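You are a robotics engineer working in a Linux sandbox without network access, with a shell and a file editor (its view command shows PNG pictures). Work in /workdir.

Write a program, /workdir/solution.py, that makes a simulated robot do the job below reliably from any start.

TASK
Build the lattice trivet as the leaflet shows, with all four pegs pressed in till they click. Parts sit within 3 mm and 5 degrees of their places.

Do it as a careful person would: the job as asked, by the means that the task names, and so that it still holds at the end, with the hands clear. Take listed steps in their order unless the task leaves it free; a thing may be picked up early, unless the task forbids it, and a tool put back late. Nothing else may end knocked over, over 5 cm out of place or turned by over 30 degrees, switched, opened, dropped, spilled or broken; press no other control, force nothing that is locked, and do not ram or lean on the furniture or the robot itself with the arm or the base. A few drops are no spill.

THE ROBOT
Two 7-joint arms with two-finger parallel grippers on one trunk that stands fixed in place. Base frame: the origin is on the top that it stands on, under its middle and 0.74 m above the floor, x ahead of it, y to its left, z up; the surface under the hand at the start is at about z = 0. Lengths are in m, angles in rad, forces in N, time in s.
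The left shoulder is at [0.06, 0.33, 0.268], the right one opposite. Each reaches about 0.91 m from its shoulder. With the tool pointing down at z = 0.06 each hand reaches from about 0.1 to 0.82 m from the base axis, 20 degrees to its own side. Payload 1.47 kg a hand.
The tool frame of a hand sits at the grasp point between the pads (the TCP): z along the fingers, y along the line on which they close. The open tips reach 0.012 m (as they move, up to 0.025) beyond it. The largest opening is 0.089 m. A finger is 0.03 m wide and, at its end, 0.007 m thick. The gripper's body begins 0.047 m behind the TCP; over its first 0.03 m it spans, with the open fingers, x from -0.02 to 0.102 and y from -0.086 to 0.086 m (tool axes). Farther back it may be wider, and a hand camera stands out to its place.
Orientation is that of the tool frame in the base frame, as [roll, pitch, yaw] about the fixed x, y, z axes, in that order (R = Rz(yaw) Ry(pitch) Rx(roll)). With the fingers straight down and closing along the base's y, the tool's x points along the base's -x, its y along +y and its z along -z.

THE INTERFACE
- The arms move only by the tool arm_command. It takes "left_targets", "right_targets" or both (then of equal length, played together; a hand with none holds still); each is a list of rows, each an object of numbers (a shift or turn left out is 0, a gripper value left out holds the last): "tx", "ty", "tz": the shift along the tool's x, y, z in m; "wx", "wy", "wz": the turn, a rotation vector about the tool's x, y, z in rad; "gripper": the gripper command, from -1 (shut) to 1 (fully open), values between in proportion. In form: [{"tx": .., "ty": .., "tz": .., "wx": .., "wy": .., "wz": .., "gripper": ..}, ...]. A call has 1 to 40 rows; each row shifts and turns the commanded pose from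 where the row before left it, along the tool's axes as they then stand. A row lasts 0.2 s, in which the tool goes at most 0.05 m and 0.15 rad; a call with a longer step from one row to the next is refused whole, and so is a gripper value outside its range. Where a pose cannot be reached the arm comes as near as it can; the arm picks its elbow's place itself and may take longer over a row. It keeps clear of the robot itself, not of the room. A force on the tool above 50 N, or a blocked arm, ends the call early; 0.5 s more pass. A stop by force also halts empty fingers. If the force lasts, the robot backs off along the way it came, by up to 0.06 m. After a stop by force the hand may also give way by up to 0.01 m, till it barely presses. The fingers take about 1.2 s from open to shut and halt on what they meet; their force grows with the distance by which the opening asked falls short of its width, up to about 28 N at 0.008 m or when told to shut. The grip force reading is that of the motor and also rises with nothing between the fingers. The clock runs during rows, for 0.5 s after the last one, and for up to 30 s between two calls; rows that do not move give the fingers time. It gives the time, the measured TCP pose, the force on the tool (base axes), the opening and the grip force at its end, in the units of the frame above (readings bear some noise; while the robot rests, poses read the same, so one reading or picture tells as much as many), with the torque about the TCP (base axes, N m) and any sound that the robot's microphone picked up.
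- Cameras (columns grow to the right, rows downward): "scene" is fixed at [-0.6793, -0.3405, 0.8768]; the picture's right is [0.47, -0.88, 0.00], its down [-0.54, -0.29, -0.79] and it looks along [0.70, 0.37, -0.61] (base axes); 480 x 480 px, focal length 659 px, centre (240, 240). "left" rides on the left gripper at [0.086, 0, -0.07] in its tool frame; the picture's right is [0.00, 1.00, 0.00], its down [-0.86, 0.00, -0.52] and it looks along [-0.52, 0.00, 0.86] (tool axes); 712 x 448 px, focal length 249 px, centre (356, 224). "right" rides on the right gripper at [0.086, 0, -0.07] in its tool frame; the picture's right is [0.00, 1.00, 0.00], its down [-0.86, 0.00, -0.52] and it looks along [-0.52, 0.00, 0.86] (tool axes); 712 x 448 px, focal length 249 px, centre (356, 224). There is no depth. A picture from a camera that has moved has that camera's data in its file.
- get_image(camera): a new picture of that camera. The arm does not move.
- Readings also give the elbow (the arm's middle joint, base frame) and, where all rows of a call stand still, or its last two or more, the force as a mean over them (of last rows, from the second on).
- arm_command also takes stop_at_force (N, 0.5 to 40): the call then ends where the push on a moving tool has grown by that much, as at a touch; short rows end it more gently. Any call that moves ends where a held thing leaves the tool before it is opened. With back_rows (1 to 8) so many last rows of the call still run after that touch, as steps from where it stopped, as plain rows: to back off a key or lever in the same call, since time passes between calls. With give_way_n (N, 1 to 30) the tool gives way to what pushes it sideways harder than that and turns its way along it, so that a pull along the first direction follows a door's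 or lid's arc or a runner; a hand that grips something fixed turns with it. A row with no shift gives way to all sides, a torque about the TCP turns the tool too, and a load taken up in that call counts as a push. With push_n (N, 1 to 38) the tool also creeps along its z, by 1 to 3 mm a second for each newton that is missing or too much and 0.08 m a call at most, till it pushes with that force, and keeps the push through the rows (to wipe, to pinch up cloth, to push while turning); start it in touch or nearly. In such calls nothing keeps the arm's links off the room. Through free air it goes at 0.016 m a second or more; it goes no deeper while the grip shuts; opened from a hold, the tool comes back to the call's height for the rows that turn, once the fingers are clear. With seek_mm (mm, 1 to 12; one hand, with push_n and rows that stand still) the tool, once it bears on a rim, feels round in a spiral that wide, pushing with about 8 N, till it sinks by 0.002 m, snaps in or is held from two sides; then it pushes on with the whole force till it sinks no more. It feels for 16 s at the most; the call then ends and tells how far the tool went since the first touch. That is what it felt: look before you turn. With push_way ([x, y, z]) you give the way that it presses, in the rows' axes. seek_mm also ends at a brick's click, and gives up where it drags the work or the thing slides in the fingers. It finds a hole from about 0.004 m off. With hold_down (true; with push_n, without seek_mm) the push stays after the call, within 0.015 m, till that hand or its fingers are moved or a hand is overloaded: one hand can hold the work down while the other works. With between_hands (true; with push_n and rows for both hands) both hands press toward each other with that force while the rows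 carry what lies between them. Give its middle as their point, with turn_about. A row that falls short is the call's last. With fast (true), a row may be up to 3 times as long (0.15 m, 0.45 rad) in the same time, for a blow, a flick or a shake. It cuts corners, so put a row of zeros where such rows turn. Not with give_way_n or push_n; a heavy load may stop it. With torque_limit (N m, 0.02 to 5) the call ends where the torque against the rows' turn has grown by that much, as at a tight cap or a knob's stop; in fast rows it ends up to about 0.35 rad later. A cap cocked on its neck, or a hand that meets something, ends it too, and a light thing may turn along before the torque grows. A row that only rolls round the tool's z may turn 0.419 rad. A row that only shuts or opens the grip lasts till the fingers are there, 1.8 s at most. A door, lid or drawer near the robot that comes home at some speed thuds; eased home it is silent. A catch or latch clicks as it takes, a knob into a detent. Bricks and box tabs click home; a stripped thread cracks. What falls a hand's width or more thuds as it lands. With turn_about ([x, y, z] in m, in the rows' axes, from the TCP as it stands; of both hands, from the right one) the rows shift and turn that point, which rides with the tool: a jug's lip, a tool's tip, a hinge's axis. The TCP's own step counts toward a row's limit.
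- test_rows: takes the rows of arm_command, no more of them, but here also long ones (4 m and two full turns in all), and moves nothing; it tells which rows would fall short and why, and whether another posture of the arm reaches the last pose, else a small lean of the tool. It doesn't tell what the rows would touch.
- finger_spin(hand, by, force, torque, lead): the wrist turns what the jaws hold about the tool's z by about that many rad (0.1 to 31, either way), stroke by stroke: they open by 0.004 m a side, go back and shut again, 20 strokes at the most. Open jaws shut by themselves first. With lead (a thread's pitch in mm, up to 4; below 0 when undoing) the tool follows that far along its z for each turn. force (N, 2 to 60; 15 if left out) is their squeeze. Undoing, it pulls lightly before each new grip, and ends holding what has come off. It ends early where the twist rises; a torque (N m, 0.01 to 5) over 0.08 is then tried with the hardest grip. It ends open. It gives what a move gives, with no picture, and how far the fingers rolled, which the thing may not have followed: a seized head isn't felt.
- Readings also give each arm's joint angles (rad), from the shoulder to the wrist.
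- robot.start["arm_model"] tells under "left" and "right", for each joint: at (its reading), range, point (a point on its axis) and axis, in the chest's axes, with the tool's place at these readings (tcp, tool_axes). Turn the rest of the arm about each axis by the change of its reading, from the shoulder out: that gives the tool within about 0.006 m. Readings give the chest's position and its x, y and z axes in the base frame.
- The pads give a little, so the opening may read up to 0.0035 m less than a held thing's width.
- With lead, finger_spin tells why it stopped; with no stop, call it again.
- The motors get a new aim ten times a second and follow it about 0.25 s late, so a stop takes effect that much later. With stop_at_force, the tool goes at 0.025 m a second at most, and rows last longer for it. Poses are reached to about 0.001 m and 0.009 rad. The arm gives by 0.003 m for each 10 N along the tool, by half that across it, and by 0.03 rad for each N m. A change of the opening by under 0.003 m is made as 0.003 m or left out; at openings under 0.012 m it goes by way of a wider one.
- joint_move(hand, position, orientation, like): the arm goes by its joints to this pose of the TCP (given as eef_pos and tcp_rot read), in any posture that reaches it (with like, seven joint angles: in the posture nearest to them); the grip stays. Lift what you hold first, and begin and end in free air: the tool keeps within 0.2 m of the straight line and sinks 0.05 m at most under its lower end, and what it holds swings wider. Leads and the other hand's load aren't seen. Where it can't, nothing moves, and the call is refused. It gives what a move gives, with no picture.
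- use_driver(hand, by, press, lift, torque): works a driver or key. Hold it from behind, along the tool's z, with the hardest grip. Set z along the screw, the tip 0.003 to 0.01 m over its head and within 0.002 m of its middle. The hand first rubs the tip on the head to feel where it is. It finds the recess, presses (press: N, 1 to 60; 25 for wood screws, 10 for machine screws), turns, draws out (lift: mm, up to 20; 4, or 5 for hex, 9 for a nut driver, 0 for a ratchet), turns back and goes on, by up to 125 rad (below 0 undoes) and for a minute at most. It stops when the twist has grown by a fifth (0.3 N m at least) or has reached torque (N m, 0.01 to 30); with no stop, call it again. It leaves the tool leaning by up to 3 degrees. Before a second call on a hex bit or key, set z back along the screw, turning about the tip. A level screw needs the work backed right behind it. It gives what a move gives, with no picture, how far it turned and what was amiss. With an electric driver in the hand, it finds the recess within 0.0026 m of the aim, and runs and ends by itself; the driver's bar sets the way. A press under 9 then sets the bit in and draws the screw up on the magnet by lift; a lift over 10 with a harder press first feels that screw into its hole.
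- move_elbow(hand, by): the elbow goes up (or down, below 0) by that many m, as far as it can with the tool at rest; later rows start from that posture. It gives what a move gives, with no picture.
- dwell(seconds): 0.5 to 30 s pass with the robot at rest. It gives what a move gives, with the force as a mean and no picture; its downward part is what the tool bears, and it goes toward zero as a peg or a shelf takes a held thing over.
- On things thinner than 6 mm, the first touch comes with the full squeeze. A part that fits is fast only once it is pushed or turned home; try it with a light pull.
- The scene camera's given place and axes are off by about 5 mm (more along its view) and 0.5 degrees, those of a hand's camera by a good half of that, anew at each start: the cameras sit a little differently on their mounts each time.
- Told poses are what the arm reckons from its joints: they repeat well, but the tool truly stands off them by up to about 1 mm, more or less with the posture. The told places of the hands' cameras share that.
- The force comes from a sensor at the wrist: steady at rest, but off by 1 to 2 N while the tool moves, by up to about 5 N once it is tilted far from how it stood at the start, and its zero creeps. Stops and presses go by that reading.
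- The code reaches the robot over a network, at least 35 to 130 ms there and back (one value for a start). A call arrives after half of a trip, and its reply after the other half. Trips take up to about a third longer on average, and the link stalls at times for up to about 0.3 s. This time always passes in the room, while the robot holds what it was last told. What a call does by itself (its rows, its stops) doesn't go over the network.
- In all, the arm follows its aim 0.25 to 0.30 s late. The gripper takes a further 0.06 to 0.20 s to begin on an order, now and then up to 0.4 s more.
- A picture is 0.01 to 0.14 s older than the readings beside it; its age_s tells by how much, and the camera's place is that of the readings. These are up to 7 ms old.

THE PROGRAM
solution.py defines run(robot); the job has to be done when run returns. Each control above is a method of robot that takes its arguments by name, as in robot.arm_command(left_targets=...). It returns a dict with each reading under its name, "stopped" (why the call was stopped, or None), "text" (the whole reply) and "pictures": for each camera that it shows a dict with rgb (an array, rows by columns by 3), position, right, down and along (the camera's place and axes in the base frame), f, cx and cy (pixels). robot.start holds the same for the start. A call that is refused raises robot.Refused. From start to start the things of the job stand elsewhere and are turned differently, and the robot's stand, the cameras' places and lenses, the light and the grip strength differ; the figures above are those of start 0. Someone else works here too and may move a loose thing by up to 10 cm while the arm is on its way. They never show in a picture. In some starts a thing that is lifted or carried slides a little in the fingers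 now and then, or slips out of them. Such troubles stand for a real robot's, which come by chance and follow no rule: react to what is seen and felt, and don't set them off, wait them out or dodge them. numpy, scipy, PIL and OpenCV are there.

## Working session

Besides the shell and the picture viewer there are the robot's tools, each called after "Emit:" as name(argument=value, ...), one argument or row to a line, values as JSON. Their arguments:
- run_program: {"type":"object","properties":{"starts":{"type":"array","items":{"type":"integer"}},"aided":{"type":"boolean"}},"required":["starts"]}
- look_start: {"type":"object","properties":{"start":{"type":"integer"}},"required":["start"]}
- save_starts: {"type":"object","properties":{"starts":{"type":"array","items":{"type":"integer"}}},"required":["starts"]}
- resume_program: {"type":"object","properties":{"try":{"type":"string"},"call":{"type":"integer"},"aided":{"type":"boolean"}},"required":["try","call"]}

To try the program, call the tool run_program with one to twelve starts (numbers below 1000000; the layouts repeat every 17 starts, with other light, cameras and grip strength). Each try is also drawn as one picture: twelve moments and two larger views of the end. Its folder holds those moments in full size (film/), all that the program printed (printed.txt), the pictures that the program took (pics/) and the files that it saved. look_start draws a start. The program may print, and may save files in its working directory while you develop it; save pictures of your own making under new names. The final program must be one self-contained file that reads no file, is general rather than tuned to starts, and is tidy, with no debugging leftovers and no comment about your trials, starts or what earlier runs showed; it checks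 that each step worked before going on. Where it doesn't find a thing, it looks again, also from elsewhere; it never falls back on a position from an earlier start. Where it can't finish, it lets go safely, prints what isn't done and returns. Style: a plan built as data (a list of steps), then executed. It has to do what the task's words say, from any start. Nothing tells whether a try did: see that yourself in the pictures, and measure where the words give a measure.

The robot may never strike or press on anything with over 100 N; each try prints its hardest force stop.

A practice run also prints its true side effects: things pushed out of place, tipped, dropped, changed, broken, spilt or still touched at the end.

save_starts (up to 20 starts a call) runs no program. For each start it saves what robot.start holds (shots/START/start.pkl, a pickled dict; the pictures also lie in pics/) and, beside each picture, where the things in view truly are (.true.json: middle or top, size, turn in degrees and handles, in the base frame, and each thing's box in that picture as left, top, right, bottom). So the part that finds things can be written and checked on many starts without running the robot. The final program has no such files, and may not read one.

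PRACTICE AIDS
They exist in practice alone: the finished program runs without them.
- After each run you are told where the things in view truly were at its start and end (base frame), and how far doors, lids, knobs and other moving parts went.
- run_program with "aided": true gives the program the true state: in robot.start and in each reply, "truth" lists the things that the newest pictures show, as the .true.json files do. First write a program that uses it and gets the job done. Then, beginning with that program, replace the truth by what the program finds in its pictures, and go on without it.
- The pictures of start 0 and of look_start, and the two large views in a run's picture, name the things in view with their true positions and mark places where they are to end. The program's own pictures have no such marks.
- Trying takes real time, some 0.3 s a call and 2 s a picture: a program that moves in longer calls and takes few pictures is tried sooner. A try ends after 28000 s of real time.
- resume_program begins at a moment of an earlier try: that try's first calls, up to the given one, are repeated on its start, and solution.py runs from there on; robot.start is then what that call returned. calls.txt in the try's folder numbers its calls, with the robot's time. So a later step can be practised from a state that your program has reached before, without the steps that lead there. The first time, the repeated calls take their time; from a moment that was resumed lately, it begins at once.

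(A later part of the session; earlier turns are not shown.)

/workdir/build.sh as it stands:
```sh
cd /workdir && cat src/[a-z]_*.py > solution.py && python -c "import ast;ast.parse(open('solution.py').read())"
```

```bash
cd /workdir && sed -n 400,770p src/f_job.py
```

```text
        """Brings a hand over a part that it can carry."""
        for carry in self.carries(kind, seat):
            arm, tool = carry.arm, carry.start @ carry.grip
            self.take_turn(arm)
            if ((not carry.goals or any(arm.reaches(goal @ carry.grip) for goal in carry.goals))
                    and self.approach(arm, tool, self.headway)):
                self.tried.append((arm.hand, tool))
                return carry
            note("cannot", carry.arm.hand)
        raise Trouble("no hand can carry the part")

    def close_on(self, arm, tool, depth, width):
        """Lowers the open fingers by that depth along a part's sides, and shuts them on it."""
        arm.move(at_height(tool, arm.aim[2, 3]), shift(z=depth + 5 * MM) @ tool)
        arm.settle()
        if arm.feel(tool, force=4.0, step=4 * MM):
            raise Trouble("the fingers met something beside the part")
        arm.grip(0)
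        note("grip", arm.gap * 1e3, step_of(inv(tool) @ arm.pose) * 1e3)
        if abs(arm.gap - width) > 3 * MM:
            raise Trouble("the fingers did not close on the part")

    def pick(self, carry):
        """Takes the part and lifts it."""
        arm, kind = carry.arm, carry.source.kind
        width = SHAPES[kind].size[1]
        arm.grip(width + JAW_ROOM)
        view = arm.look()
        if kind == "peg":
            share, part = locate_peg(carry.start, view, 12 * MM)
        else:
            share, part = locate(Thing(kind, carry.start), view, self.built())
            part = fit(Thing(kind, at_height(part.pose, 0)), [view], FINE, LEVEL, self.built())
        note("see", kind, share, step_of(inv(carry.start) @ part.pose) * 1e3, part.pose[2, 3] * 1e3)
        if share < 0.6:
            raise Trouble("the part is not where it was")
        self.close_on(arm, upright(part.pose) @ carry.grip, GRIP_DEPTH[kind], width)
        self.loose = [thing for thing in self.loose if thing is not carry.source]
        held = inv(arm.pose) @ part.pose
        arm.held = Thing(kind, shift(y=-held[1, 3]) @ held)
        arm.move(shift(z=self.headway) @ arm.aim, step=0.015)
        self.see_held(arm, arm.look())

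    def see_held(self, arm, view):
        """Measures how the part lies in the fingers, in which it may have slid."""
        if not arm.holding:
            raise Trouble("the part has slipped out")
        before, others = arm.load(), self.built()
        part = fit(before, [view], FINE, IN_HAND, others)
        slides = [shift(x * MM, 0, z * MM) @ shift(z=0.02) @ spin(1, pitch * DEG) @ shift(z=-0.02)
                  for x in range(-14, 15) for z in range(-8, 7, 2) for pitch in range(-14, 15)]
        slid = scan(before, view, arm.pose @ np.array(slides) @ arm.held.pose, others)
        slid = fit(slid, [view], FINE, IN_HAND * (2, 1, 3, 1, 3, 1), others)
        if support(slid, view, others)[0] > max(support(part, view, others)[0] + 0.2, 0.88 if part.shape.black else 0.72):
            note("SLID", support(part, view, others))
            part = slid
        note("held", support(part, view, others), step_of(inv(before.pose) @ part.pose) * 1e3, arm.gap * 1e3, spy(part, view))
        arm.held = Thing(part.kind, inv(arm.pose) @ part.pose)

    def let_go(self, arm):
        arm.grip(arm.gap + 8 * MM)
        arm.held = None

    def free_spots(self, arm):
        """Poses on the table for the held bar, the best for both hands first."""
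        kind, outline = arm.held.kind, grid_in(arm.held.shape.bounds * (1, 1, 0), 20 * MM)
        spots = []
        for x, y, yaw in itertools.product(np.arange(0.14, 0.6, 0.03), np.arange(-0.2, 0.5, 0.03), range(0, 180, 30)):
            spot = flat(x, y, 0, yaw * DEG)
            room = min(box_distance(thing.shape.bounds[None], apply(inv(thing.pose) @ spot, outline)).min()
                       for thing in [self.frame, *self.loose])
            if room > 25 * MM and self.room.on_table(apply(spot, outline)):
                spots.append((max(abs(apart(spot, shift(*base)) - 0.42) for base in BASES.values()) - min(room, 0.05), spot))
        options = []
        for drawback, spot in sorted(spots, key=first)[:20]:
            for hand, grip in ((arm, inv(arm.held.pose)), (self.other(arm), grips(kind)[0][0])):
                drawback += min([cost for cost, _ in self.ways_round(hand, kind, spot, grip)], default=UNSAFE)
            options.append((drawback, spot))
        return [spot for _, spot in sorted(options, key=first)]

    def put_away(self, arm):
        """Puts the held bar on a free spot of the table, or the held peg back into its block."""
        kind = arm.held.kind
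        spots = self.free_spots(arm) if kind != "peg" else [
            pose for pose in self.block_holes() if all(apart(pose, t.pose) > 10 * MM for t in self.loose if t.kind == "peg")]
        for spot in spots[:8]:
            spot = self.visit(arm, kind, spot, inv(arm.held.pose))
            if spot is not None:
                view = arm.look()
                self.see_held(arm, view)
                if kind == "peg":
                    spot = locate_hole(spot @ shift(z=14 * MM), view, [arm.load()])[1].pose @ shift(z=-14 * MM)
                tool = spot @ inv(arm.held.pose)
                arm.move(shift(z=20 * MM) @ tool, step=0.015)
                arm.settle()
                arm.feel(shift(z=-2 * MM) @ tool, force=2.0)
                self.loose.append(Thing(kind, spot))
                self.let_go(arm)
                return arm.rise(self.headway)
        raise Trouble("there is no free spot for the part")

    # ------------------------------------------------------------ placing

    def line_up(self, arm, slot, offset):
        """Brings the held part to an offset from its slot by sight; gives the last picture."""
        for again in (False, True):
            view = arm.look()
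            self.see_held(arm, view)
            self.see_frame(view, [arm.load()])
            if arm.held.kind != "peg" and not is_true_grip(inv(arm.held.pose)):
                raise Trouble("the part has turned in the fingers")
            tool = self.frame.pose @ slot @ offset @ inv(arm.held.pose)
            arm.move(*[at_height(tool, max(arm.aim[2, 3], tool[2, 3]))] * (not again), tool, step=0.015)
        return view

    def lower_slat(self, arm, slot):
        """Dips the near end into its pocket and slides it to the pocket's back, so that the far end clears."""
        dark = arm.held.kind == "dark"
        rim, back = (TOP - FLOOR, -1) if dark else (LOW_WALL - FLOOR, -0.5)
        self.line_up(arm, slot, shift(z=TOP - FLOOR + 5 * MM))
        seat, end = self.frame.pose @ slot, shift(arm.held.shape.bounds[0, 0])

        def tool(along, depth, tilt=0, swing=0):
            dipped = shift(along * MM, 0, rim - depth * MM) @ spin(2, swing * DEG) @ spin(1, -tilt * DEG)
            return seat @ end @ dipped @ inv(arm.held.pose @ end)

        def borne():
            arm.settle()
            note("borne", arm.force - free, step_of(inv(seat) @ arm.load().pose) * 1e3)
            return arm.force[2] - free[2] > 1.1

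        arm.move(tool(1, -2.5, 4), step=0.015)
        arm.settle()
        free = arm.force
        touched = any(arm.feel(goal, force=8) for goal in (tool(1, 2.5, 4), tool(back, 2.5, 4), tool(back, 3)))
        if dark:
            for swing in (0.5, -0.5, 0.9, -0.9):
                if touched or not borne():
                    break
                touched = arm.feel(tool(-1.5, 3, 0, swing), force=8)
            if touched or borne():
                return False
        arm.feel(tool(-0.3, 18.5 if dark else 4), force=8)
        height = (inv(seat) @ arm.load().pose)[2, 3]
        note("entered", touched, height * 1e3, arm.force)
        return height < (4 * MM if dark else rim)

    def lower_keeper(self, arm, slot):
        """Comes down just outside the high walls' ends, then moves in against them."""
        outward = np.sign(slot[1, 3] * slot[1, 1])
        self.line_up(arm, slot, shift(0, outward * 1.5 * MM, 15 * MM))
        seat = self.frame.pose @ slot
        arm.settle()
        low = shift(z=seat[2, 3] + 11 * MM - arm.tips) @ at_height(arm.aim, arm.pose[2, 3])
        arm.feel(low, shift(*-outward * 1.7 * MM * seat[:3, 1]) @ low, force=4)
        note("entered", arm.force, step_of(inv(seat) @ arm.load().pose) * 1e3)
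        return (inv(seat) @ arm.load().pose)[2, 3] < 9 * MM

    def lower_peg(self, arm, slot):
        """Goes into the keeper's hole, draws that over the frame's, and pushes on till the peg is stuck."""
        view = self.line_up(arm, slot, shift(z=TOP - FLOOR + 15 * MM))
        seat = self.frame.pose @ slot
        share, hole = locate_hole(seat @ shift(z=TOP - FLOOR), view, [arm.load()])
        note("hole", share, step_of(inv(seat) @ hole.pose) * 1e3)
        if share < 0.6:
            raise Trouble("the keeper's hole is not to be seen")
        grip = inv(arm.held.pose)
        arm.move(hole.pose @ shift(z=3 * MM) @ grip, step=0.015)
        arm.settle()
        arm.feel(hole.pose @ shift(z=-6 * MM) @ grip, force=4)
        note("entered", arm.force, step_of(inv(seat) @ arm.load().pose) * 1e3)
        if arm.load().pose[2, 3] > hole.pose[2, 3] - 2.5 * MM:
            return False
        if apart(arm.load().pose, seat) > 0.8 * MM:
            arm.feel(at_height(seat @ grip, arm.aim[2, 3]), force=5)
        for force, seek in ((8, False), (11, False), (14, False), (14, True)):
            arm.push(force, seek)
            note("pushed", force, seek, arm.force, step_of(inv(seat) @ arm.load().pose) * 1e3, arm.text[-200:] * seek)
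            if arm.load().pose[2, 3] < seat[2, 3] + 8 * MM:
                break
        return arm.holding and self.peg_is_in(arm)

    def peg_is_in(self, arm):
        """Whether the held peg is so deep in a hole that it would lift the frame."""
        offs = [(inv(self.frame.pose @ place.pose) @ arm.load().pose)[:3, 3] for place in PLACES if place.kind == "peg"]
        return arm.held.kind == "peg" and any(np.hypot(x, y) < 5 * MM and z < 17.5 * MM for x, y, z in offs)

    def put_in(self, place):
        """Fetches a part, by way of a free spot where need be, and leaves it in its place."""
        lower = {"keeper": self.lower_keeper, "peg": self.lower_peg}.get(place.kind, self.lower_slat)
        for _ in range(5):
            wanted = bool(self.working.held) and self.working.held.kind == place.kind
            if not self.working.held:
                carry = self.reach_part(place.kind, self.frame.pose @ place.pose)
                self.pick(carry)
                wanted = bool(carry.goals)
            arm = self.working
            for _ in range(2 * wanted):
                goal = self.visit(arm, place.kind, self.frame.pose @ place.pose, inv(arm.held.pose))
                if goal is None:
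                    break
                if lower(arm, inv(self.frame.pose) @ goal):
                    self.filled[place] = place.pose @ shift(z=10 * MM * (place.kind == "peg"))
                    self.let_go(arm)
                    return arm.rise(self.headway + 5 * MM - arm.tips)
                arm.move(shift(z=self.headway - arm.load().pose[2, 3]) @ arm.aim, step=0.015)
            self.put_away(arm)
        raise Trouble("the part does not go in")

    def hover_over(self, place):
        """Brings an empty hand over a place; gives the arm."""
        pose, arm = self.frame.pose @ place.pose, self.working
        if apart(pose, arm.pose) > 40 * MM or arm.pose[2, 2] > -0.99:
            grip = shift(z=tip_reach(0) + 5 * MM) @ DOWN
            ways = [(self.ways_round(hand, place.kind, pose, grip), hand) for hand in (arm, self.other(arm))]
            ways = sorted([(way[0][0] + (hand is not arm), hand) for way, hand in ways if way], key=first)
            if all(self.visit(hand, place.kind, pose @ shift(z=20 * MM), grip, 20 * MM) is None for _, hand in ways):
                raise Trouble("no hand can reach the part")
        return self.working

    def confirm(self, arm, place):
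        """Looks at a part in its place from close by."""
        arm.move(at_height(arm.aim, self.headway + 35 * MM))
        arm.grip(22 * MM)
        view = arm.look()
        self.see_frame(view)
        pose = self.see_in_place(place, [view])
        if pose is None:
            self.filled.pop(place, None)
            raise Trouble("the part is not to be seen in its place")
        self.filled[place] = pose

    def lay(self, place):
        """Puts a bar in and presses its middle down with the shut fingertips, whose height then tells how it sits."""
        if place not in self.filled:
            self.put_in(place)
        arm = self.hover_over(place)
        x, y, top = apply(self.frame.pose @ place.pose, SHAPES[place.kind].size * (0, 0, 1))
        arm.grip(0)
        arm.move(tool_pose(x, y, top + 20 * MM + tip_reach(0), yaw_of(arm.aim @ DOWN)))
        arm.settle()
        for force in (6, 14):
            arm.feel(shift(z=top - 10 * MM - arm.tips) @ arm.aim, force=force)
            note("press", force, (arm.tips - top) * 1e3, arm.force)
            if arm.tips - top < 1.2 * MM:
                break
        if abs(arm.tips - top) > 2 * MM:
            del self.filled[place]
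            raise Trouble("the part does not sit in its place")
        self.confirm(arm, place)

    def start_peg(self, place):
        if place not in self.filled:
            self.put_in(place)
            self.confirm(self.working, place)

    def press_peg(self, place):
        """Pushes the peg with the shut fingertips, harder and harder, till it clicks."""
        self.start_peg(place)
        arm = self.hover_over(place)
        self.confirm(arm, place)
        x, y, top = apply(self.frame.pose @ place.pose, SHAPES["peg"].size * (0, 0, 1))
        arm.grip(0)
        arm.move(tool_pose(x, y, top + 18 * MM + tip_reach(0), yaw_of(arm.aim @ DOWN)))
        for force in (8, 13, 17, 21, 25, 29, 33, 38, 38):
            arm.push(force)
            note("press", force, (arm.tips - top) * 1e3, arm.force)
            self.clicked |= {place} if "snap" in arm.text else set()
            if arm.tips - top < (1.5 * MM if place in self.clicked else -4 * MM):
                break
        high = arm.tips - top
        self.confirm(arm, place)
        if abs(high) > 2 * MM:
            raise Trouble("the peg does not go home")

    def stand_back(self):
        self.park(self.working)

    # ------------------------------------------------------------ after trouble

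    def back_off(self):
        """Lifts the working hand clear of the table."""
        arm = self.working
        if arm.held and arm.holding and self.peg_is_in(arm) or not arm.held and arm.gap > 3 * MM and arm.tips < TOP:
            self.let_go(arm)
        arm.held = arm.held if arm.holding else None
        arm.play([at_height(arm.aim, max(arm.aim[2, 3], 0.12))], 0.015, 0.14)
        arm.settle()
        arm.aim = arm.pose

    def recover(self):
        """Puts down what is held, and looks anew at whatever may have changed."""
        arm = self.working
        arm.look()
        self.back_off()
        self.done -= {name for name, action, _ in PLAN if action is Job.make_room and any(p not in self.filled for p in SLATS)}
        if arm.held:
            self.refind_frame([arm.look()], [arm.load()])
            self.put_away(arm)
        arm.grip(22 * MM)
        if "find the parts" in self.done:
            self.survey()
        else:
            self.views = []
            self.find_frame()

    def set_down(self):
        """Lowers what is still held onto whatever lies below."""
        arm = self.working
        if arm.held:
            arm.feel(shift(z=-arm.load().pose[2, 3]) @ arm.aim, step=4 * MM)
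            self.let_go(arm)
            arm.rise(0.08)

    def give_up(self):
        for action in (self.back_off, lambda: self.working.held and self.put_away(self.working), self.set_down, self.stand_back):
            with contextlib.suppress(Trouble):
                action()


SLATS = [*[Place(f"lay dark slat {i + 1}", "dark", flat(0, y * MM, FLOOR, 0)) for i, y in enumerate(LANES)],
         *[Place(f"lay pale slat {i + 1}", "pale", flat(x * MM, 0, FLOOR, np.pi / 2)) for i, x in enumerate(LANES)]]
KEEPERS = [Place(f"lay keeper {i + 1}", "keeper", flat(0, y * MM, LOW_WALL, 0)) for i, y in enumerate((-HOLE, HOLE))]
PEGS = [Place(f"press in peg {i + 1}", "peg", flat(x * MM, y * MM, FLOOR, 0))
        for i, (x, y) in enumerate(itertools.product((-HOLE, HOLE), repeat=2))]
PLACES = SLATS + KEEPERS + PEGS
# All pegs are started before one is pressed, since its click jolts a loose keeper out of line.
PLAN = [
    ("ready the hands", Job.ready_hands, ()),
    ("find the frame", Job.find_frame, ()),
    *[(f"calibrate the {hand} hand", Job.calibrate, (hand,)) for hand in HANDS],
    ("find the parts", Job.find_parts, ()),
    ("make room for the slats", Job.make_room, ()),
    *[(place.name, Job.lay, (place,)) for place in SLATS[:-1]],
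    ("make room for the pegs", Job.make_room, ()),
    *[(place.name, Job.lay, (place,)) for place in SLATS[-1:] + KEEPERS],
    *[(f"start peg {i + 1}", Job.start_peg, (place,)) for i, place in enumerate(PEGS)],
    *[(place.name, Job.press_peg, (place,)) for place in PEGS],
    ("check the trivet", Job.check_places, ()),
    ("stand back", Job.stand_back, ()),
]
MOST_TRIES = 5


def run(robot):
    job, troubles, lost = Job(robot), [], False
    dev_start(job)
    while steps := [step for step in PLAN if step[0] not in job.done]:
        name, action, arguments = steps[0]
        try:
            if lost:
                job.recover()
                lost = False
                continue
            dev_step(job, name)
            action(job, *arguments)
            job.done.add(name)
            job.tried = []
        except Trouble as trouble:
            note("TROUBLE", trouble)
            print(f"{name}: {trouble}")
            troubles, lost = troubles + [name], True
            if troubles.count(name) >= MOST_TRIES:
                job.give_up()
                print("Not done:", ", ".join(step[0] for step in PLAN if step[0] not in job.done))
                return
```

```bash
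cd /workdir && sh build.sh && cp -r src old/src5 && wc -l solution.py && cat dev/lg.sh dev/res.sh dev/ed.py && cat dev/x2.py && cat dev/ld.py
```

```text
1892 solution.py
#!/bin/sh
# usage: lg.sh RUNGLOB [pattern]
d=$(ls -d /workdir/runs/$1 /workdir/runs/$1* 2>/dev/null | head -1)
grep -E "${2:-.}" $d/log.txt | grep -vE "${3:-jump|plan}" | cut -c1-${4:-170}
#!/bin/sh
# usage: res.sh RUN "step name"  -> builds solution.py resuming at that step, prints the call number
cd /workdir; d=$(ls -d /workdir/runs/$1 /workdir/runs/$1* 2>/dev/null | head -1); sh build.sh
python - "$d" "$2" <<'PY'
import sys,pickle
d,n=sys.argv[1:]; s=open('solution.py').read().replace("RESUME = None",f"RESUME = ({d+'/states.pkl'!r}, {n!r})"); open('solution.py','w').write(s)
print(d.split('/')[-1], pickle.load(open(d+'/states.pkl','rb'))[n]['call'])
PY
def sub(path,*pairs):
    p='/workdir/src/'+path; s=open(p).read()
    for a,b in zip(pairs[::2],pairs[1::2]):
        assert s.count(a)==1,(path,a,s.count(a)); s=s.replace(a,b)
    open(p,'w').write(s)
def span(path,a,b,new):
    p='/workdir/src/'+path; s=open(p).read(); i=s.index(a); j=s.index(b,i+1) if b else len(s)
    open(p,'w').write(s[:i]+new+s[j:])
from top import *
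VERB[0]=True
def case(run,state,ids,kind,spot=None):
    R=Run(run); S=pickle.load(open(f'/workdir/runs/{run}/states.pkl','rb'))[state]
    job=Job.__new__(Job); job.frame=Thing(*S['frame']); job.filled={p:S['filled'][p.name] for p in PLACES if p.name in S['filled']}; job.loose=[Thing(*t) for t in S['loose']]
    views=[R.view(i) for i in ids]; t0=time.time()
    known=job.built()+[t for t in job.loose if apart(t.pose,job.frame.pose)<0.3]
    part=find_stray(kind,views,known,job.frame.pose[:2,3]); print('time',time.time()-t0)
    if part:
        c=apply(part.pose,part.shape.bounds.mean(0)); t=min([t for t in alltruth(R,ids[0],ids[-1]+1) if NAMES.get(t['name'])==kind],key=lambda t:np.linalg.norm(c-t['centre']))
        print('ERR',(c-t['centre'])*1e3,t['yaw'],t.get('tilt'),part.shape.roll)
    out=[]
    for v in views[:2]:
        c=v.project(np.array([[0,0,0]]),(part or job.frame).pose)[0]; im=draw(v,[part] if part else [],gain=1.3); H,W=im.shape[:2]; x,y=W-int(c[0]),H-int(c[1])
        out.append(np.pad(im,((300,300),(300,300),(0,0)))[y+150:y+450,x+120:x+480])
    return out
if __name__=='__main__':
    C=[('027_start14','recover1',(48,49,50),'dark'),('027_start7','recover2',(82,83,84),'keeper'),('028_start3','recover1',(101,102,103),'peg'),('028_start5','recover1',(101,102,103),'peg')]
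    mont(sum([case(*C[int(a)]) for a in sys.argv[1]],[]),4)
import sys,glob; sys.path.insert(0,'/workdir/dev')
for _f in sorted(glob.glob('/workdir/src/[a-y]_*.py')): exec(compile(open(_f).read(),_f,'exec'))
from data import *
import time
np.set_printoptions(precision=2,suppress=True,linewidth=170)
def mkview(d):
    h=d['hand']; r=d['read']
    return View(d['pic'],pose_of(r[h+'_eef_pos'],Rotation.from_euler('xyz',r[h+'_tcp_rot']).as_matrix()),r[h+'_finger_gap'])
def draw(view,things=(),k=1,mask=False,gain=1.3,others=True):
    im=np.clip(view.rgb*gain,0,255).astype(np.uint8)
    if mask: im[~view.clear]=im[~view.clear]//2+np.array([0,0,110],np.uint8)
    im=cv2.resize(im,None,fx=k,fy=k,interpolation=cv2.INTER_CUBIC)
    for t in things:
        _,px,_=view.edges(t,[o for o in things if o is not t] if others else [])
        for u,v in np.rint((px+0.5)*k-0.5).astype(int): im[v,u]=(0,255,0)
    return im[::-1,::-1]
def mont(ims,n=2,path='/workdir/dev/z.png'):
    ims=[np.dstack([i]*3) if i.ndim==2 else i for i in ims]
    while len(ims)%n: ims.append(ims[0]*0)
    cv2.imwrite(path,np.vstack([np.hstack(ims[i:i+n]) for i in range(0,len(ims),n)])[...,::-1])
VERB=[True]
def note(*a):
    if VERB[0]: print(*a)
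spy=lambda *a:""
class Run:
    def __init__(s,d):
        d=sorted(glob.glob(f'/workdir/runs/{d}*'))[0]; s.V,s.F=pickle.load(open(d+'/views.pkl','rb'))
    def view(s,i):
        d=s.V[i]; return View(d['pic'],d['hand'],d['tool'],d['gap'],d['mount'])
    def things(s,i,k=1): return [Thing(a,b[k]) for a,b in s.F.get(i,{}).items()]
```

Emit:
run_program(
  starts=[12,3,5,6,8,7,11,13,14],
  aided=true,
)

```text
start 12: the program ran to its end; ended at 1070 s after 715 calls; force stops 0; side effects: none; picture: runs/029_start12/film.png
truly, at the start (base frame, m): trivet frame middle [0.207, 0.187, 0.013], turned -90.0 degrees; dark slat middle [0.233, 0.355, 0.01], turned -14.0 degrees; pale slat middle [0.201, 0.059, 0.01], turned 3.0 degrees; dark slat middle [0.2, 0.429, 0.01], turned -4.0 degrees; pale slat middle [0.199, 0.02, 0.01], turned -3.0 degrees; dark slat middle [0.175, 0.473, 0.01], turned -4.0 degrees; pale slat middle [0.178, -0.02, 0.01], turned 4.0 degrees; dark slat middle [0.193, 0.503, 0.01], turned 0.0 degrees; pale slat middle [0.168, -0.067, 0.01], turned -2.0 degrees; keeper bar middle [0.126, 0.573, 0.005], turned -24.0 degrees; keeper bar middle [0.108, -0.153, 0.005], turned -25.0 degrees; black peg middle [0.356, 0.193, 0.019], turned -84.0 degrees; black peg middle [0.361, 0.143, 0.019], turned -84.0 degrees; black peg middle [0.366, 0.093, 0.019], turned -84.0 degrees; black peg middle [0.371, 0.044, 0.019], turned -84.0 degrees; lattice trivet leaflet middle [0.507, 0.225, 0.133], turned -88.0 degrees
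truly, at the end (base frame, m): trivet frame middle [0.207, 0.184, 0.013], turned -90.0 degrees; dark slat middle [0.255, 0.184, 0.016], turned 90.0 degrees; pale slat middle [0.201, 0.059, 0.01], turned 3.0 degrees; dark slat middle [0.191, 0.184, 0.016], turned 90.0 degrees; pale slat middle [0.199, 0.02, 0.01], turned -3.0 degrees; dark slat middle [0.16, 0.184, 0.016], turned 90.0 degrees; pale slat middle [0.178, -0.02, 0.01], turned 4.0 degrees; dark slat middle [0.224, 0.184, 0.016], turned -90.0 degrees; pale slat middle [0.168, -0.067, 0.01], turned -2.0 degrees; keeper bar middle [0.126, 0.573, 0.005], turned -24.0 degrees; keeper bar middle [0.108, -0.153, 0.005], turned -25.0 degrees; black peg middle [0.356, 0.193, 0.019], turned -84.0 degrees; black peg middle [0.361, 0.143, 0.019], turned -84.0 degrees; black peg middle [0.366, 0.093, 0.019], turned -84.0 degrees; black peg middle [0.371, 0.044, 0.019], turned -84.0 degrees
lay dark slat 3: the right arm fell short
lay dark slat 3: the right arm fell short
lay dark slat 4: the right arm fell short
lay dark slat 4: no hand can reach the part
lay dark slat 4: no hand can reach the part
lay dark slat 4: no hand can reach the part
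lay dark slat 4: no hand can reach the part
Not done: lay dark slat 4, lay pale slat 1, lay pale slat 2, lay pale slat 3, make room for the pegs, lay pale slat 4, lay keeper 1, lay keeper 2, start peg 1, start peg 2, start peg 3, start peg 4, press in peg 1, press in peg 2, press in peg 3, press in peg 4, check the trivet, stand back
real 1313 views 113

start 3: the program ran to its end; ended at 1146 s after 955 calls; force stops 0; side effects: none; picture: runs/029_start3/film.png
truly, at the start (base frame, m): trivet frame middle [0.257, 0.103, 0.013], turned -146.0 degrees; dark slat middle [0.406, 0.184, 0.01], turned -31.0 degrees; pale slat middle [0.196, -0.041, 0.01], turned -46.0 degrees; dark slat middle [0.418, 0.261, 0.01], turned -41.0 degrees; pale slat middle [0.159, -0.078, 0.01], turned -45.0 degrees; dark slat middle [0.475, 0.265, 0.01], turned -48.0 degrees; pale slat middle [0.146, -0.12, 0.01], turned -47.0 degrees; dark slat middle [0.521, 0.282, 0.01], turned -42.0 degrees; pale slat middle [0.094, -0.115, 0.01], turned -45.0 degrees; keeper bar middle [0.544, 0.358, 0.005], turned -26.0 degrees; keeper bar middle [0.042, -0.154, 0.005], turned -65.0 degrees; black peg middle [0.473, 0.028, 0.019], turned -144.0 degrees; black peg middle [0.433, -0.001, 0.019], turned -144.0 degrees; black peg middle [0.392, -0.031, 0.019], turned -144.0 degrees; black peg middle [0.352, -0.061, 0.019], turned -144.0 degrees; lattice trivet leaflet middle [0.56, -0.083, 0.133], turned -136.0 degrees
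truly, at the end (base frame, m): trivet frame middle [0.261, 0.101, 0.013], turned -146.0 degrees; dark slat middle [0.289, 0.062, 0.016], turned 34.0 degrees; pale slat middle [0.222, 0.074, 0.016], turned -55.0 degrees; dark slat middle [0.27, 0.088, 0.016], turned -146.0 degrees; pale slat middle [0.248, 0.092, 0.016], turned -56.0 degrees; dark slat middle [0.252, 0.115, 0.016], turned 34.0 degrees; pale slat middle [0.275, 0.11, 0.016], turned -56.0 degrees; dark slat middle [0.234, 0.141, 0.016], turned 34.0 degrees; pale slat middle [0.301, 0.128, 0.016], turned -56.0 degrees; keeper bar middle [0.31, 0.031, 0.021], turned 34.0 degrees; keeper bar middle [0.212, 0.172, 0.021], turned 34.0 degrees; black peg middle [0.284, 0.221, 0.021], turned 170.0 degrees; black peg middle [0.381, 0.079, 0.021], turned 170.0 degrees; black peg middle [0.239, -0.018, 0.021], turned -101.0 degrees; black peg middle [0.142, 0.124, 0.021], turned -100.0 degrees; lattice trivet leaflet middle [0.56, -0.083, 0.133], turned -136.0 degrees
start peg 2: the keeper's hole is not to be seen
lay keeper 2: the part does not sit in its place
real 1578 views 132

start 5: the program ran to its end; ended at 1032 s after 866 calls; force stops 0; side effects: none; picture: runs/029_start5/film.png
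truly, at the start (base frame, m): trivet frame middle [0.314, 0.167, 0.013], turned -125.0 degrees; dark slat middle [0.438, 0.237, 0.01], turned -45.0 degrees; pale slat middle [0.206, 0.035, 0.01], turned -44.0 degrees; dark slat middle [0.412, 0.321, 0.01], turned -49.0 degrees; pale slat middle [0.198, -0.038, 0.01], turned -50.0 degrees; dark slat middle [0.463, 0.338, 0.01], turned -52.0 degrees; pale slat middle [0.202, -0.111, 0.01], turned -44.0 degrees; dark slat middle [0.523, 0.335, 0.01], turned -49.0 degrees; pale slat middle [0.129, -0.08, 0.01], turned -45.0 degrees; keeper bar middle [0.547, 0.398, 0.005], turned -50.0 degrees; keeper bar middle [0.098, -0.153, 0.005], turned -21.0 degrees; black peg middle [0.475, 0.051, 0.019], turned -146.0 degrees; black peg middle [0.434, 0.023, 0.019], turned -146.0 degrees; black peg middle [0.393, -0.006, 0.019], turned -146.0 degrees; black peg middle [0.352, -0.034, 0.019], turned -146.0 degrees; lattice trivet leaflet middle [0.551, -0.083, 0.133], turned -136.0 degrees
truly, at the end (base frame, m): trivet frame middle [0.316, 0.166, 0.013], turned -125.0 degrees; dark slat middle [0.354, 0.138, 0.016], turned -125.0 degrees; pale slat middle [0.288, 0.127, 0.016], turned -35.0 degrees; dark slat middle [0.329, 0.157, 0.016], turned 55.0 degrees; pale slat middle [0.306, 0.153, 0.016], turned -35.0 degrees; dark slat middle [0.302, 0.175, 0.016], turned -125.0 degrees; pale slat middle [0.325, 0.179, 0.016], turned -35.0 degrees; dark slat middle [0.276, 0.193, 0.016], turned -125.0 degrees; pale slat middle [0.343, 0.205, 0.016], turned -35.0 degrees; keeper bar middle [0.386, 0.116, 0.021], turned 55.0 degrees; keeper bar middle [0.246, 0.215, 0.021], turned -125.0 degrees; black peg middle [0.295, 0.285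, 0.021], turned 145.0 degrees; black peg middle [0.336, 0.046, 0.021], turned -125.0 degrees; black peg middle [0.196, 0.145, 0.021], turned -125.0 degrees; black peg middle [0.435, 0.186, 0.021], turned -125.0 degrees; lattice trivet leaflet middle [0.551, -0.083, 0.133], turned -136.0 degrees
lay dark slat 2: the left arm stopped (left hand): the held thing left the tool; the commanded pose is now the measured one
lay dark slat 3: the left arm stopped in row 3 (left hand): the held thing left the tool; the commanded pose is now the measured one
real 1421 views 121

start 6: the program ran to its end; ended at 682 s after 479 calls; force stops 0; side effects: none; picture: runs/029_start6/film.png
truly, at the start (base frame, m): trivet frame middle [0.257, 0.116, 0.013], turned -143.0 degrees; dark slat middle [0.405, 0.176, 0.01], turned -59.0 degrees; pale slat middle [0.162, 0.025, 0.01], turned -48.0 degrees; dark slat middle [0.441, 0.229, 0.01], turned -43.0 degrees; pale slat middle [0.114, -0.013, 0.01], turned -47.0 degrees; dark slat middle [0.533, 0.185, 0.01], turned -42.0 degrees; pale slat middle [0.132, -0.096, 0.01], turned -51.0 degrees; dark slat middle [0.501, 0.28, 0.01], turned -39.0 degrees; pale slat middle [0.093, -0.112, 0.01], turned -49.0 degrees; keeper bar middle [0.503, 0.351, 0.005], turned -52.0 degrees; keeper bar middle [0.08, -0.199, 0.005], turned -67.0 degrees; black peg middle [0.429, 0.011, 0.019], turned -142.0 degrees; black peg middle [0.389, -0.02, 0.019], turned -142.0 degrees; black peg middle [0.35, -0.051, 0.019], turned -142.0 degrees; black peg middle [0.311, -0.081, 0.019], turned -142.0 degrees; lattice trivet leaflet middle [0.496, -0.157, 0.133], turned -138.0 degrees
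truly, at the end (base frame, m): trivet frame middle [0.261, 0.118, 0.013], turned -143.0 degrees; dark slat middle [0.29, 0.08, 0.016], turned -143.0 degrees; pale slat middle [0.223, 0.089, 0.016], turned -53.0 degrees; dark slat middle [0.271, 0.105, 0.016], turned -143.0 degrees; pale slat middle [0.114, -0.013, 0.01], turned -47.0 degrees; dark slat middle [0.251, 0.131, 0.016], turned 37.0 degrees; pale slat middle [0.25, 0.106, 0.026], turned -53.0 degrees; dark slat middle [0.232, 0.156, 0.016], turned 37.0 degrees; pale slat middle [0.093, -0.112, 0.01], turned -49.0 degrees; keeper bar middle [0.503, 0.351, 0.005], turned -52.0 degrees; keeper bar middle [0.08, -0.199, 0.005], turned -67.0 degrees; black peg middle [0.429, 0.011, 0.019], turned -142.0 degrees; black peg middle [0.389, -0.02, 0.019], turned -142.0 degrees; black peg middle [0.35, -0.051, 0.019], turned -142.0 degrees; black peg middle [0.311, -0.081, 0.019], turned -142.0 degrees; lattice trivet leaflet middle [0.496, -0.157, 0.133], turned -138.0 degrees
lay pale slat 2: the part does not sit in its place
lay pale slat 2: the part does not sit in its place
lay pale slat 2: the part does not sit in its place
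lay pale slat 2: the part does not sit in its place
lay pale slat 2: the part does not sit in its place
Not done: lay pale slat 2, lay pale slat 3, make room for the pegs, lay pale slat 4, lay keeper 1, lay keeper 2, start peg 1, start peg 2, start peg 3, start peg 4, press in peg 1, press in peg 2, press in peg 3, press in peg 4, check the trivet, stand back
real 887 views 83

start 8: the program ran to its end; ended at 813 s after 637 calls; force stops 0; side effects: none; picture: runs/029_start8/film.png
truly, at the start (base frame, m): trivet frame middle [0.27, 0.091, 0.013], turned -122.0 degrees; dark slat middle [0.331, 0.252, 0.01], turned -32.0 degrees; pale slat middle [0.175, -0.018, 0.01], turned -46.0 degrees; dark slat middle [0.405, 0.274, 0.01], turned -48.0 degrees; pale slat middle [0.148, -0.049, 0.01], turned -45.0 degrees; dark slat middle [0.495, 0.253, 0.01], turned -44.0 degrees; pale slat middle [0.115, -0.09, 0.01], turned -44.0 degrees; dark slat middle [0.537, 0.261, 0.01], turned -42.0 degrees; pale slat middle [0.101, -0.161, 0.01], turned -39.0 degrees; keeper bar middle [0.636, 0.249, 0.005], turned -32.0 degrees; keeper bar middle [0.064, -0.218, 0.005], turned -47.0 degrees; black peg middle [0.406, -0.021, 0.019], turned -132.0 degrees; black peg middle [0.372, -0.058, 0.019], turned -132.0 degrees; black peg middle [0.339, -0.095, 0.019], turned -132.0 degrees; black peg middle [0.305, -0.132, 0.019], turned -132.0 degrees; lattice trivet leaflet middle [0.521, -0.15, 0.133], turned -135.0 degrees
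truly, at the end (base frame, m): trivet frame middle [0.273, 0.09, 0.013], turned -122.0 degrees; dark slat middle [0.314, 0.065, 0.016], turned -122.0 degrees; pale slat middle [0.248, 0.05, 0.016], turned -32.0 degrees; dark slat middle [0.287, 0.082, 0.016], turned -122.0 degrees; pale slat middle [0.265, 0.077, 0.016], turned -32.0 degrees; dark slat middle [0.26, 0.099, 0.016], turned -122.0 degrees; pale slat middle [0.282, 0.104, 0.016], turned -32.0 degrees; dark slat middle [0.233, 0.116, 0.016], turned -122.0 degrees; pale slat middle [0.299, 0.131, 0.016], turned 148.0 degrees; keeper bar middle [0.347, 0.045, 0.021], turned -122.0 degrees; keeper bar middle [0.064, -0.218, 0.005], turned -47.0 degrees; black peg middle [0.406, -0.021, 0.019], turned -132.0 degrees; black peg middle [0.372, -0.058, 0.019], turned -132.0 degrees; black peg middle [0.339, -0.095, 0.019], turned -132.0 degrees; black peg middle [0.305, -0.132, 0.019], turned -132.0 degrees; lattice trivet leaflet middle [0.521, -0.15, 0.133], turned -135.0 degrees
lay keeper 2: no hand can carry the part
lay keeper 2: no hand can carry the part
lay keeper 2: no hand can carry the part
lay keeper 2: no hand can carry the part
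lay keeper 2: no hand can carry the part
Not done: lay keeper 2, start peg 1, start peg 2, start peg 3, start peg 4, press in peg 1, press in peg 2, press in peg 3, press in peg 4, check the trivet, stand back
real 1033 views 99

start 7: the program ran to its end; ended at 958 s after 810 calls; force stops 0; side effects: none; picture: runs/029_start7/film.png
truly, at the start (base frame, m): trivet frame middle [0.32, 0.134, 0.013], turned -141.0 degrees; dark slat middle [0.42, 0.25, 0.01], turned -40.0 degrees; pale slat middle [0.147, 0.072, 0.01], turned -42.0 degrees; dark slat middle [0.455, 0.269, 0.01], turned -46.0 degrees; pale slat middle [0.208, -0.05, 0.01], turned -50.0 degrees; dark slat middle [0.474, 0.311, 0.01], turned -48.0 degrees; pale slat middle [0.15, -0.048, 0.01], turned -45.0 degrees; dark slat middle [0.606, 0.278, 0.01], turned -42.0 degrees; pale slat middle [0.138, -0.109, 0.01], turned -47.0 degrees; keeper bar middle [0.508, 0.462, 0.005], turned -74.0 degrees; keeper bar middle [0.073, -0.156, 0.005], turned -17.0 degrees; black peg middle [0.445, 0.017, 0.019], turned -147.0 degrees; black peg middle [0.403, -0.01, 0.019], turned -147.0 degrees; black peg middle [0.362, -0.038, 0.019], turned -147.0 degrees; black peg middle [0.32, -0.066, 0.019], turned -147.0 degrees; lattice trivet leaflet middle [0.501, -0.144, 0.133], turned -130.0 degrees
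truly, at the end (base frame, m): trivet frame middle [0.324, 0.134, 0.013], turned -142.0 degrees; dark slat middle [0.353, 0.096, 0.016], turned -142.0 degrees; pale slat middle [0.311, 0.124, 0.016], turned -52.0 degrees; dark slat middle [0.334, 0.122, 0.016], turned -142.0 degrees; pale slat middle [0.286, 0.104, 0.016], turned -52.0 degrees; dark slat middle [0.314, 0.147, 0.016], turned 38.0 degrees; pale slat middle [0.336, 0.144, 0.016], turned -52.0 degrees; dark slat middle [0.293, 0.172, 0.016], turned 38.0 degrees; pale slat middle [0.361, 0.164, 0.016], turned -52.0 degrees; keeper bar middle [0.377, 0.067, 0.021], turned 38.0 degrees; keeper bar middle [0.271, 0.202, 0.021], turned 38.0 degrees; black peg middle [0.338, 0.255, 0.021], turned 172.0 degrees; black peg middle [0.203, 0.148, 0.021], turned -98.0 degrees; black peg middle [0.444, 0.119, 0.021], turned -143.0 degrees; black peg middle [0.309, 0.013, 0.021], turned -142.0 degrees; lattice trivet leaflet middle [0.501, -0.144, 0.133], turned -130.0 degrees
lay keeper 1: the left arm stopped (left hand): the held thing left the tool; the commanded pose is now the measured one
real 1322 views 107

start 11: the program ran to its end; ended at 894 s after 774 calls; force stops 0; side effects: none; picture: runs/029_start11/film.png
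truly, at the start (base frame, m): trivet frame middle [0.301, 0.151, 0.013], turned -136.0 degrees; dark slat middle [0.413, 0.247, 0.01], turned -49.0 degrees; pale slat middle [0.204, 0.056, 0.01], turned -35.0 degrees; dark slat middle [0.393, 0.338, 0.01], turned -49.0 degrees; pale slat middle [0.217, -0.038, 0.01], turned -40.0 degrees; dark slat middle [0.553, 0.213, 0.01], turned -18.0 degrees; pale slat middle [0.177, -0.074, 0.01], turned -42.0 degrees; dark slat middle [0.532, 0.323, 0.01], turned -45.0 degrees; pale slat middle [0.131, -0.07, 0.01], turned -44.0 degrees; keeper bar middle [0.598, 0.356, 0.005], turned -25.0 degrees; keeper bar middle [0.163, -0.166, 0.005], turned -43.0 degrees; black peg middle [0.455, 0.081, 0.019], turned -136.0 degrees; black peg middle [0.42, 0.046, 0.019], turned -136.0 degrees; black peg middle [0.384, 0.011, 0.019], turned -136.0 degrees; black peg middle [0.348, -0.023, 0.019], turned -136.0 degrees; lattice trivet leaflet middle [0.574, -0.06, 0.133], turned -138.0 degrees
truly, at the end (base frame, m): trivet frame middle [0.306, 0.15, 0.013], turned -136.0 degrees; dark slat middle [0.339, 0.116, 0.016], turned -136.0 degrees; pale slat middle [0.271, 0.117, 0.016], turned -46.0 degrees; dark slat middle [0.317, 0.139, 0.016], turned 44.0 degrees; pale slat middle [0.294, 0.139, 0.016], turned -46.0 degrees; dark slat middle [0.294, 0.161, 0.016], turned 44.0 degrees; pale slat middle [0.317, 0.162, 0.016], turned -46.0 degrees; dark slat middle [0.272, 0.185, 0.016], turned 44.0 degrees; pale slat middle [0.34, 0.184, 0.016], turned -46.0 degrees; keeper bar middle [0.246, 0.213, 0.021], turned -136.0 degrees; keeper bar middle [0.365, 0.088, 0.021], turned 44.0 degrees; black peg middle [0.303, 0.029, 0.021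], turned -136.0 degrees; black peg middle [0.184, 0.152, 0.021], turned -91.0 degrees; black peg middle [0.427, 0.148, 0.021], turned -136.0 degrees; black peg middle [0.308, 0.272, 0.021], turned -91.0 degrees; lattice trivet leaflet middle [0.574, -0.06, 0.133], turned -138.0 degrees
real 1292 views 98

start 13: the program ran to its end; ended at 943 s after 791 calls; force stops 0; side effects: none; picture: runs/029_start13/film.png
truly, at the start (base frame, m): trivet frame middle [0.267, 0.162, 0.013], turned -124.0 degrees; dark slat middle [0.385, 0.265, 0.01], turned -52.0 degrees; pale slat middle [0.146, 0.08, 0.01], turned -41.0 degrees; dark slat middle [0.364, 0.349, 0.01], turned -45.0 degrees; pale slat middle [0.159, 0.003, 0.01], turned -47.0 degrees; dark slat middle [0.445, 0.354, 0.01], turned -43.0 degrees; pale slat middle [0.107, 0.002, 0.01], turned -46.0 degrees; dark slat middle [0.446, 0.406, 0.01], turned -45.0 degrees; pale slat middle [0.147, -0.1, 0.01], turned -51.0 degrees; keeper bar middle [0.516, 0.456, 0.005], turned -32.0 degrees; keeper bar middle [0.136, -0.158, 0.005], turned -48.0 degrees; black peg middle [0.464, 0.128, 0.019], turned -136.0 degrees; black peg middle [0.428, 0.093, 0.019], turned -136.0 degrees; black peg middle [0.392, 0.058, 0.019], turned -136.0 degrees; black peg middle [0.356, 0.023, 0.019], turned -136.0 degrees; lattice trivet leaflet middle [0.527, -0.054, 0.133], turned -131.0 degrees
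truly, at the end (base frame, m): trivet frame middle [0.289, 0.151, 0.013], turned -131.0 degrees; dark slat middle [0.325, 0.119, 0.016], turned -131.0 degrees; pale slat middle [0.257, 0.115, 0.016], turned -41.0 degrees; dark slat middle [0.301, 0.14, 0.016], turned 49.0 degrees; pale slat middle [0.279, 0.139, 0.016], turned -41.0 degrees; dark slat middle [0.277, 0.162, 0.016], turned 49.0 degrees; pale slat middle [0.321, 0.187, 0.016], turned -41.0 degrees; dark slat middle [0.253, 0.183, 0.016], turned 49.0 degrees; pale slat middle [0.3, 0.163, 0.016], turned -41.0 degrees; keeper bar middle [0.224, 0.208, 0.021], turned -131.0 degrees; keeper bar middle [0.354, 0.095, 0.021], turned -131.0 degrees; black peg middle [0.297, 0.03, 0.021], turned -131.0 degrees; black peg middle [0.168, 0.143, 0.021], turned -86.0 degrees; black peg middle [0.41, 0.159, 0.022], turned -131.0 degrees; black peg middle [0.281, 0.273, 0.021], turned -131.0 degrees; lattice trivet leaflet middle [0.527, -0.054, 0.133], turned -131.0 degrees
real 1280 views 103

start 14: the program ran to its end; ended at 1137 s after 917 calls; force stops 0; side effects: none; picture: runs/029_start14/film.png
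truly, at the start (base frame, m): trivet frame middle [0.305, 0.154, 0.013], turned -150.0 degrees; dark slat middle [0.412, 0.25, 0.01], turned -41.0 degrees; pale slat middle [0.236, 0.02, 0.01], turned -45.0 degrees; dark slat middle [0.422, 0.305, 0.01], turned -52.0 degrees; pale slat middle [0.183, -0.005, 0.01], turned -47.0 degrees; dark slat middle [0.523, 0.284, 0.01], turned -51.0 degrees; pale slat middle [0.087, 0.029, 0.01], turned -47.0 degrees; dark slat middle [0.611, 0.283, 0.01], turned -34.0 degrees; pale slat middle [0.192, -0.145, 0.01], turned -39.0 degrees; keeper bar middle [0.592, 0.404, 0.005], turned -29.0 degrees; keeper bar middle [0.089, -0.179, 0.005], turned -78.0 degrees; black peg middle [0.535, 0.146, 0.019], turned -131.0 degrees; black peg middle [0.503, 0.108, 0.019], turned -131.0 degrees; black peg middle [0.47, 0.07, 0.019], turned -131.0 degrees; black peg middle [0.438, 0.032, 0.019], turned -131.0 degrees; peg block middle [0.486, 0.089, 0.009], turned -131.0 degrees
truly, at the end (base frame, m): trivet frame middle [0.319, 0.133, 0.013], turned -142.0 degrees; dark slat middle [0.289, 0.171, 0.016], turned -142.0 degrees; pale slat middle [0.357, 0.162, 0.016], turned -52.0 degrees; dark slat middle [0.309, 0.146, 0.016], turned 38.0 degrees; pale slat middle [0.331, 0.143, 0.016], turned -52.0 degrees; dark slat middle [0.328, 0.12, 0.016], turned -142.0 degrees; pale slat middle [0.281, 0.104, 0.016], turned -52.0 degrees; dark slat middle [0.348, 0.095, 0.016], turned 38.0 degrees; pale slat middle [0.306, 0.123, 0.016], turned -52.0 degrees; keeper bar middle [0.265, 0.201, 0.021], turned 38.0 degrees; keeper bar middle [0.371, 0.065, 0.021], turned -142.0 degrees; black peg middle [0.303, 0.013, 0.021], turned -142.0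 degrees; black peg middle [0.198, 0.149, 0.021], turned -97.0 degrees; black peg middle [0.334, 0.254, 0.022], turned -85.0 degrees; black peg middle [0.439, 0.118, 0.021], turned 172.0 degrees; lattice trivet leaflet middle [0.496, -0.151, 0.133], turned -139.0 degrees
lay keeper 2: the part has turned in the fingers
press in peg 2: the part is not to be seen in its place
real 1504 views 126
```

```bash
cd /workdir && sh dev/lg.sh 029_start6 '.' 'jump|plan|frame|borne' 150 | sed -n '/lay pale slat 2/,$p' | head -40; echo ----; sh dev/lg.sh 029_start8 '.' 'jump|frame' 190 | sed -n '/lay keeper 2/,$p' | head -24
```

```text
[39|280] STEP lay pale slat 2
[40|288] see pale 0.9385 [ 0.58  0.02  0.35 -0.27  1.63 -2.98] -0.2137
[40|292] grip 9.2 [ 0.02 -0.23  0.15  1.6   2.   -4.15]
[41|295] held (0.89, 122) [ 0.48 -0.17  0.17  1.78 -0.21  0.22] 9.2 T[-0.  1. -0.] tilt 2
[42|301] held (0.78, 124) [-0.02  0.06  0.16  2.53  1.63 -0.31] 9.2 T[-0. -0.  0.] tilt 2
[43|304] held (0.8, 125) [0.03 0.02 0.02 2.1  0.32 0.21] 9.2 T[-1.  0.  1.] tilt 2
[43|311] entered True 9.914 [ 0.2 -0.1  0.3]
[43|322] press 6 10.38 [0.5 0.1 0.4]
[43|323] press 14 10.38 [-0.1  0.1  1.2]
[43|323] TROUBLE the part does not sit in its place
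[43|323] STEP recover0
[50|347] refind 0.8839 [ 0.36  1.21 -0.26  4.7   0.47  6.16]
[53|356] refind 0.7521 [-0.21 -1.23  0.81 -2.74 -0.83 -0.85]
[53|356] in place lay dark slat 1 0.6266 [-0.09  0.2   0.02 -0.29  0.11  1.83]
[53|356] in place lay dark slat 2 0.6425 [-0.31 -0.39  0.01  0.24  0.04 -0.44]
[53|356] in place lay dark slat 3 0.6224 [0.19 0.08 0.02 0.01 0.03 2.39]
[53|356] in place lay dark slat 4 0.6482 [-0.03 -0.07  0.02 -0.1   0.07 -0.39]
[53|356] in place lay pale slat 1 0.7691 [ 0.32  0.32 -0.02  0.1   0.15  0.81]
[53|356] in place lay pale slat 2 0.8498 [ 0.44 -0.58  0.03 -0.15  0.01 -2.11]
[53|356] in place lay pale slat 3 -0.1307 [ 0.18 -0.48  0.01  0.02  0.01 -5.74]
[53|356] in place lay pale slat 4 -0.03777 [ 0.41 -0.58  0.02  0.1   0.07  2.11]
[53|356] in place lay keeper 1 0.409 [-1.35  0.8  -0.04 -0.07 -0.04  1.93]
[53|356] in place lay keeper 2 0.419 [ 2.62 -0.07 -0.06  0.    0.06 -0.28]
[53|356] in place press in peg 1 -0.1809 [ 1.88  2.13  0.   -0.01 -0.    0.  ]
[53|356] in place press in peg 2 -0.09225 [ 2.02 -1.18  0.    0.01 -0.    0.  ]
[53|356] in place press in peg 3 0.01389 [ 2.9   1.93  0.   -0.01  0.02  0.  ]
[53|356] in place press in peg 4 -0.14 [-1.88 -0.98  0.   -0.01  0.   -0.  ]
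[53|356] found True {}
[53|356] STEP make room for the slats
[53|356] room [0.02] []
[53|356] STEP lay pale slat 2
[53|360] press 6 9.941 [ 0.2 -0.6  0.7]
[53|361] press 14 9.941 [ 0.  -0.5  0.4]
[53|361] TROUBLE the part does not sit in its place
[53|361] STEP recover1
[60|385] refind 0.8827 [ 0.61  0.96 -1.02  2.33  2.    0.48]
[63|394] refind 0.7715 [-0.86 -0.8   0.56 -3.65  0.62 -4.63]
[63|394] in place lay dark slat 1 0.6253 [-0.56  0.36  0.03 -0.14 -0.04 -1.02]
[63|394] in place lay dark slat 2 0.7576 [-0.48 -0.38  0.05  0.05 -0.03  0.3 ]
[63|394] in place lay dark slat 3 0.5809 [-0.21  0.15  0.01  0.07 -0.04 -0.44]
----
[59|456] STEP lay keeper 2
[59|456] plan keeper [(9.7, 'l', -62, True), (9.8, 'l', -32, False), (10.1, 'l', 62, True), (10.2, 'l', 32, False)]
[59|457]    test other arm; short by 0.034 m and 0.157 rad; no clear posture reaches the last pose from here; it does with the tool turned by [-0.175, 0.192, 0.0] rad about the base axes)
[59|457] cannot left
[59|459]    test other arm; short by 0.056 m and 0.262 rad; no clear posture reaches the last pose from here; it does with the tool turned by [-0.175, 0.192, 0.0] rad about the base axes)
[59|459] cannot left
[59|460]    test ther arm; short by 0.034 m and 0.105 rad; no clear posture reaches the last pose from here; it does with the tool turned by [-0.017, -0.262, 0.0] rad about the base axes)
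[59|460] cannot left
[59|462]    test ther arm; short by 0.056 m and 0.175 rad; no clear posture reaches the last pose from here; it does with the tool turned by [-0.192, -0.175, 0.0] rad about the base axes)
[59|462] cannot left
[59|463]    test other arm; short by 0.056 m and 0.262 rad; no clear posture reaches the last pose from here; it does with the tool turned by [-0.175, 0.192, 0.0] rad about the base axes)
[59|463] cannot left
[59|464]    test ther arm; short by 0.056 m and 0.175 rad; no clear posture reaches the last pose from here; it does with the tool turned by [-0.192, -0.175, 0.0] rad about the base axes)
[59|464] cannot left
[59|473] refused it found no way there; nothing moved
[59|473] cannot right
[59|475] refused it found no way there; nothing moved
[59|475] cannot right
[59|475] TROUBLE no hand can carry the part
[59|475] STEP recover0
[66|499] refind 0.7759 [ 1.13  0.27  0.67  3.11  0.97 -7.51]
[69|508] refind 0.7952 [-0.87 -0.11 -0.47 -1.68  2.77  6.66]
[69|508] in place lay dark slat 1 0.6427 [ 0.19  0.02  0.03  0.07  0.02 -0.94]
[69|508] in place lay dark slat 2 0.6917 [ 0.11  0.22  0.03  0.08 -0.03  0.67]
```

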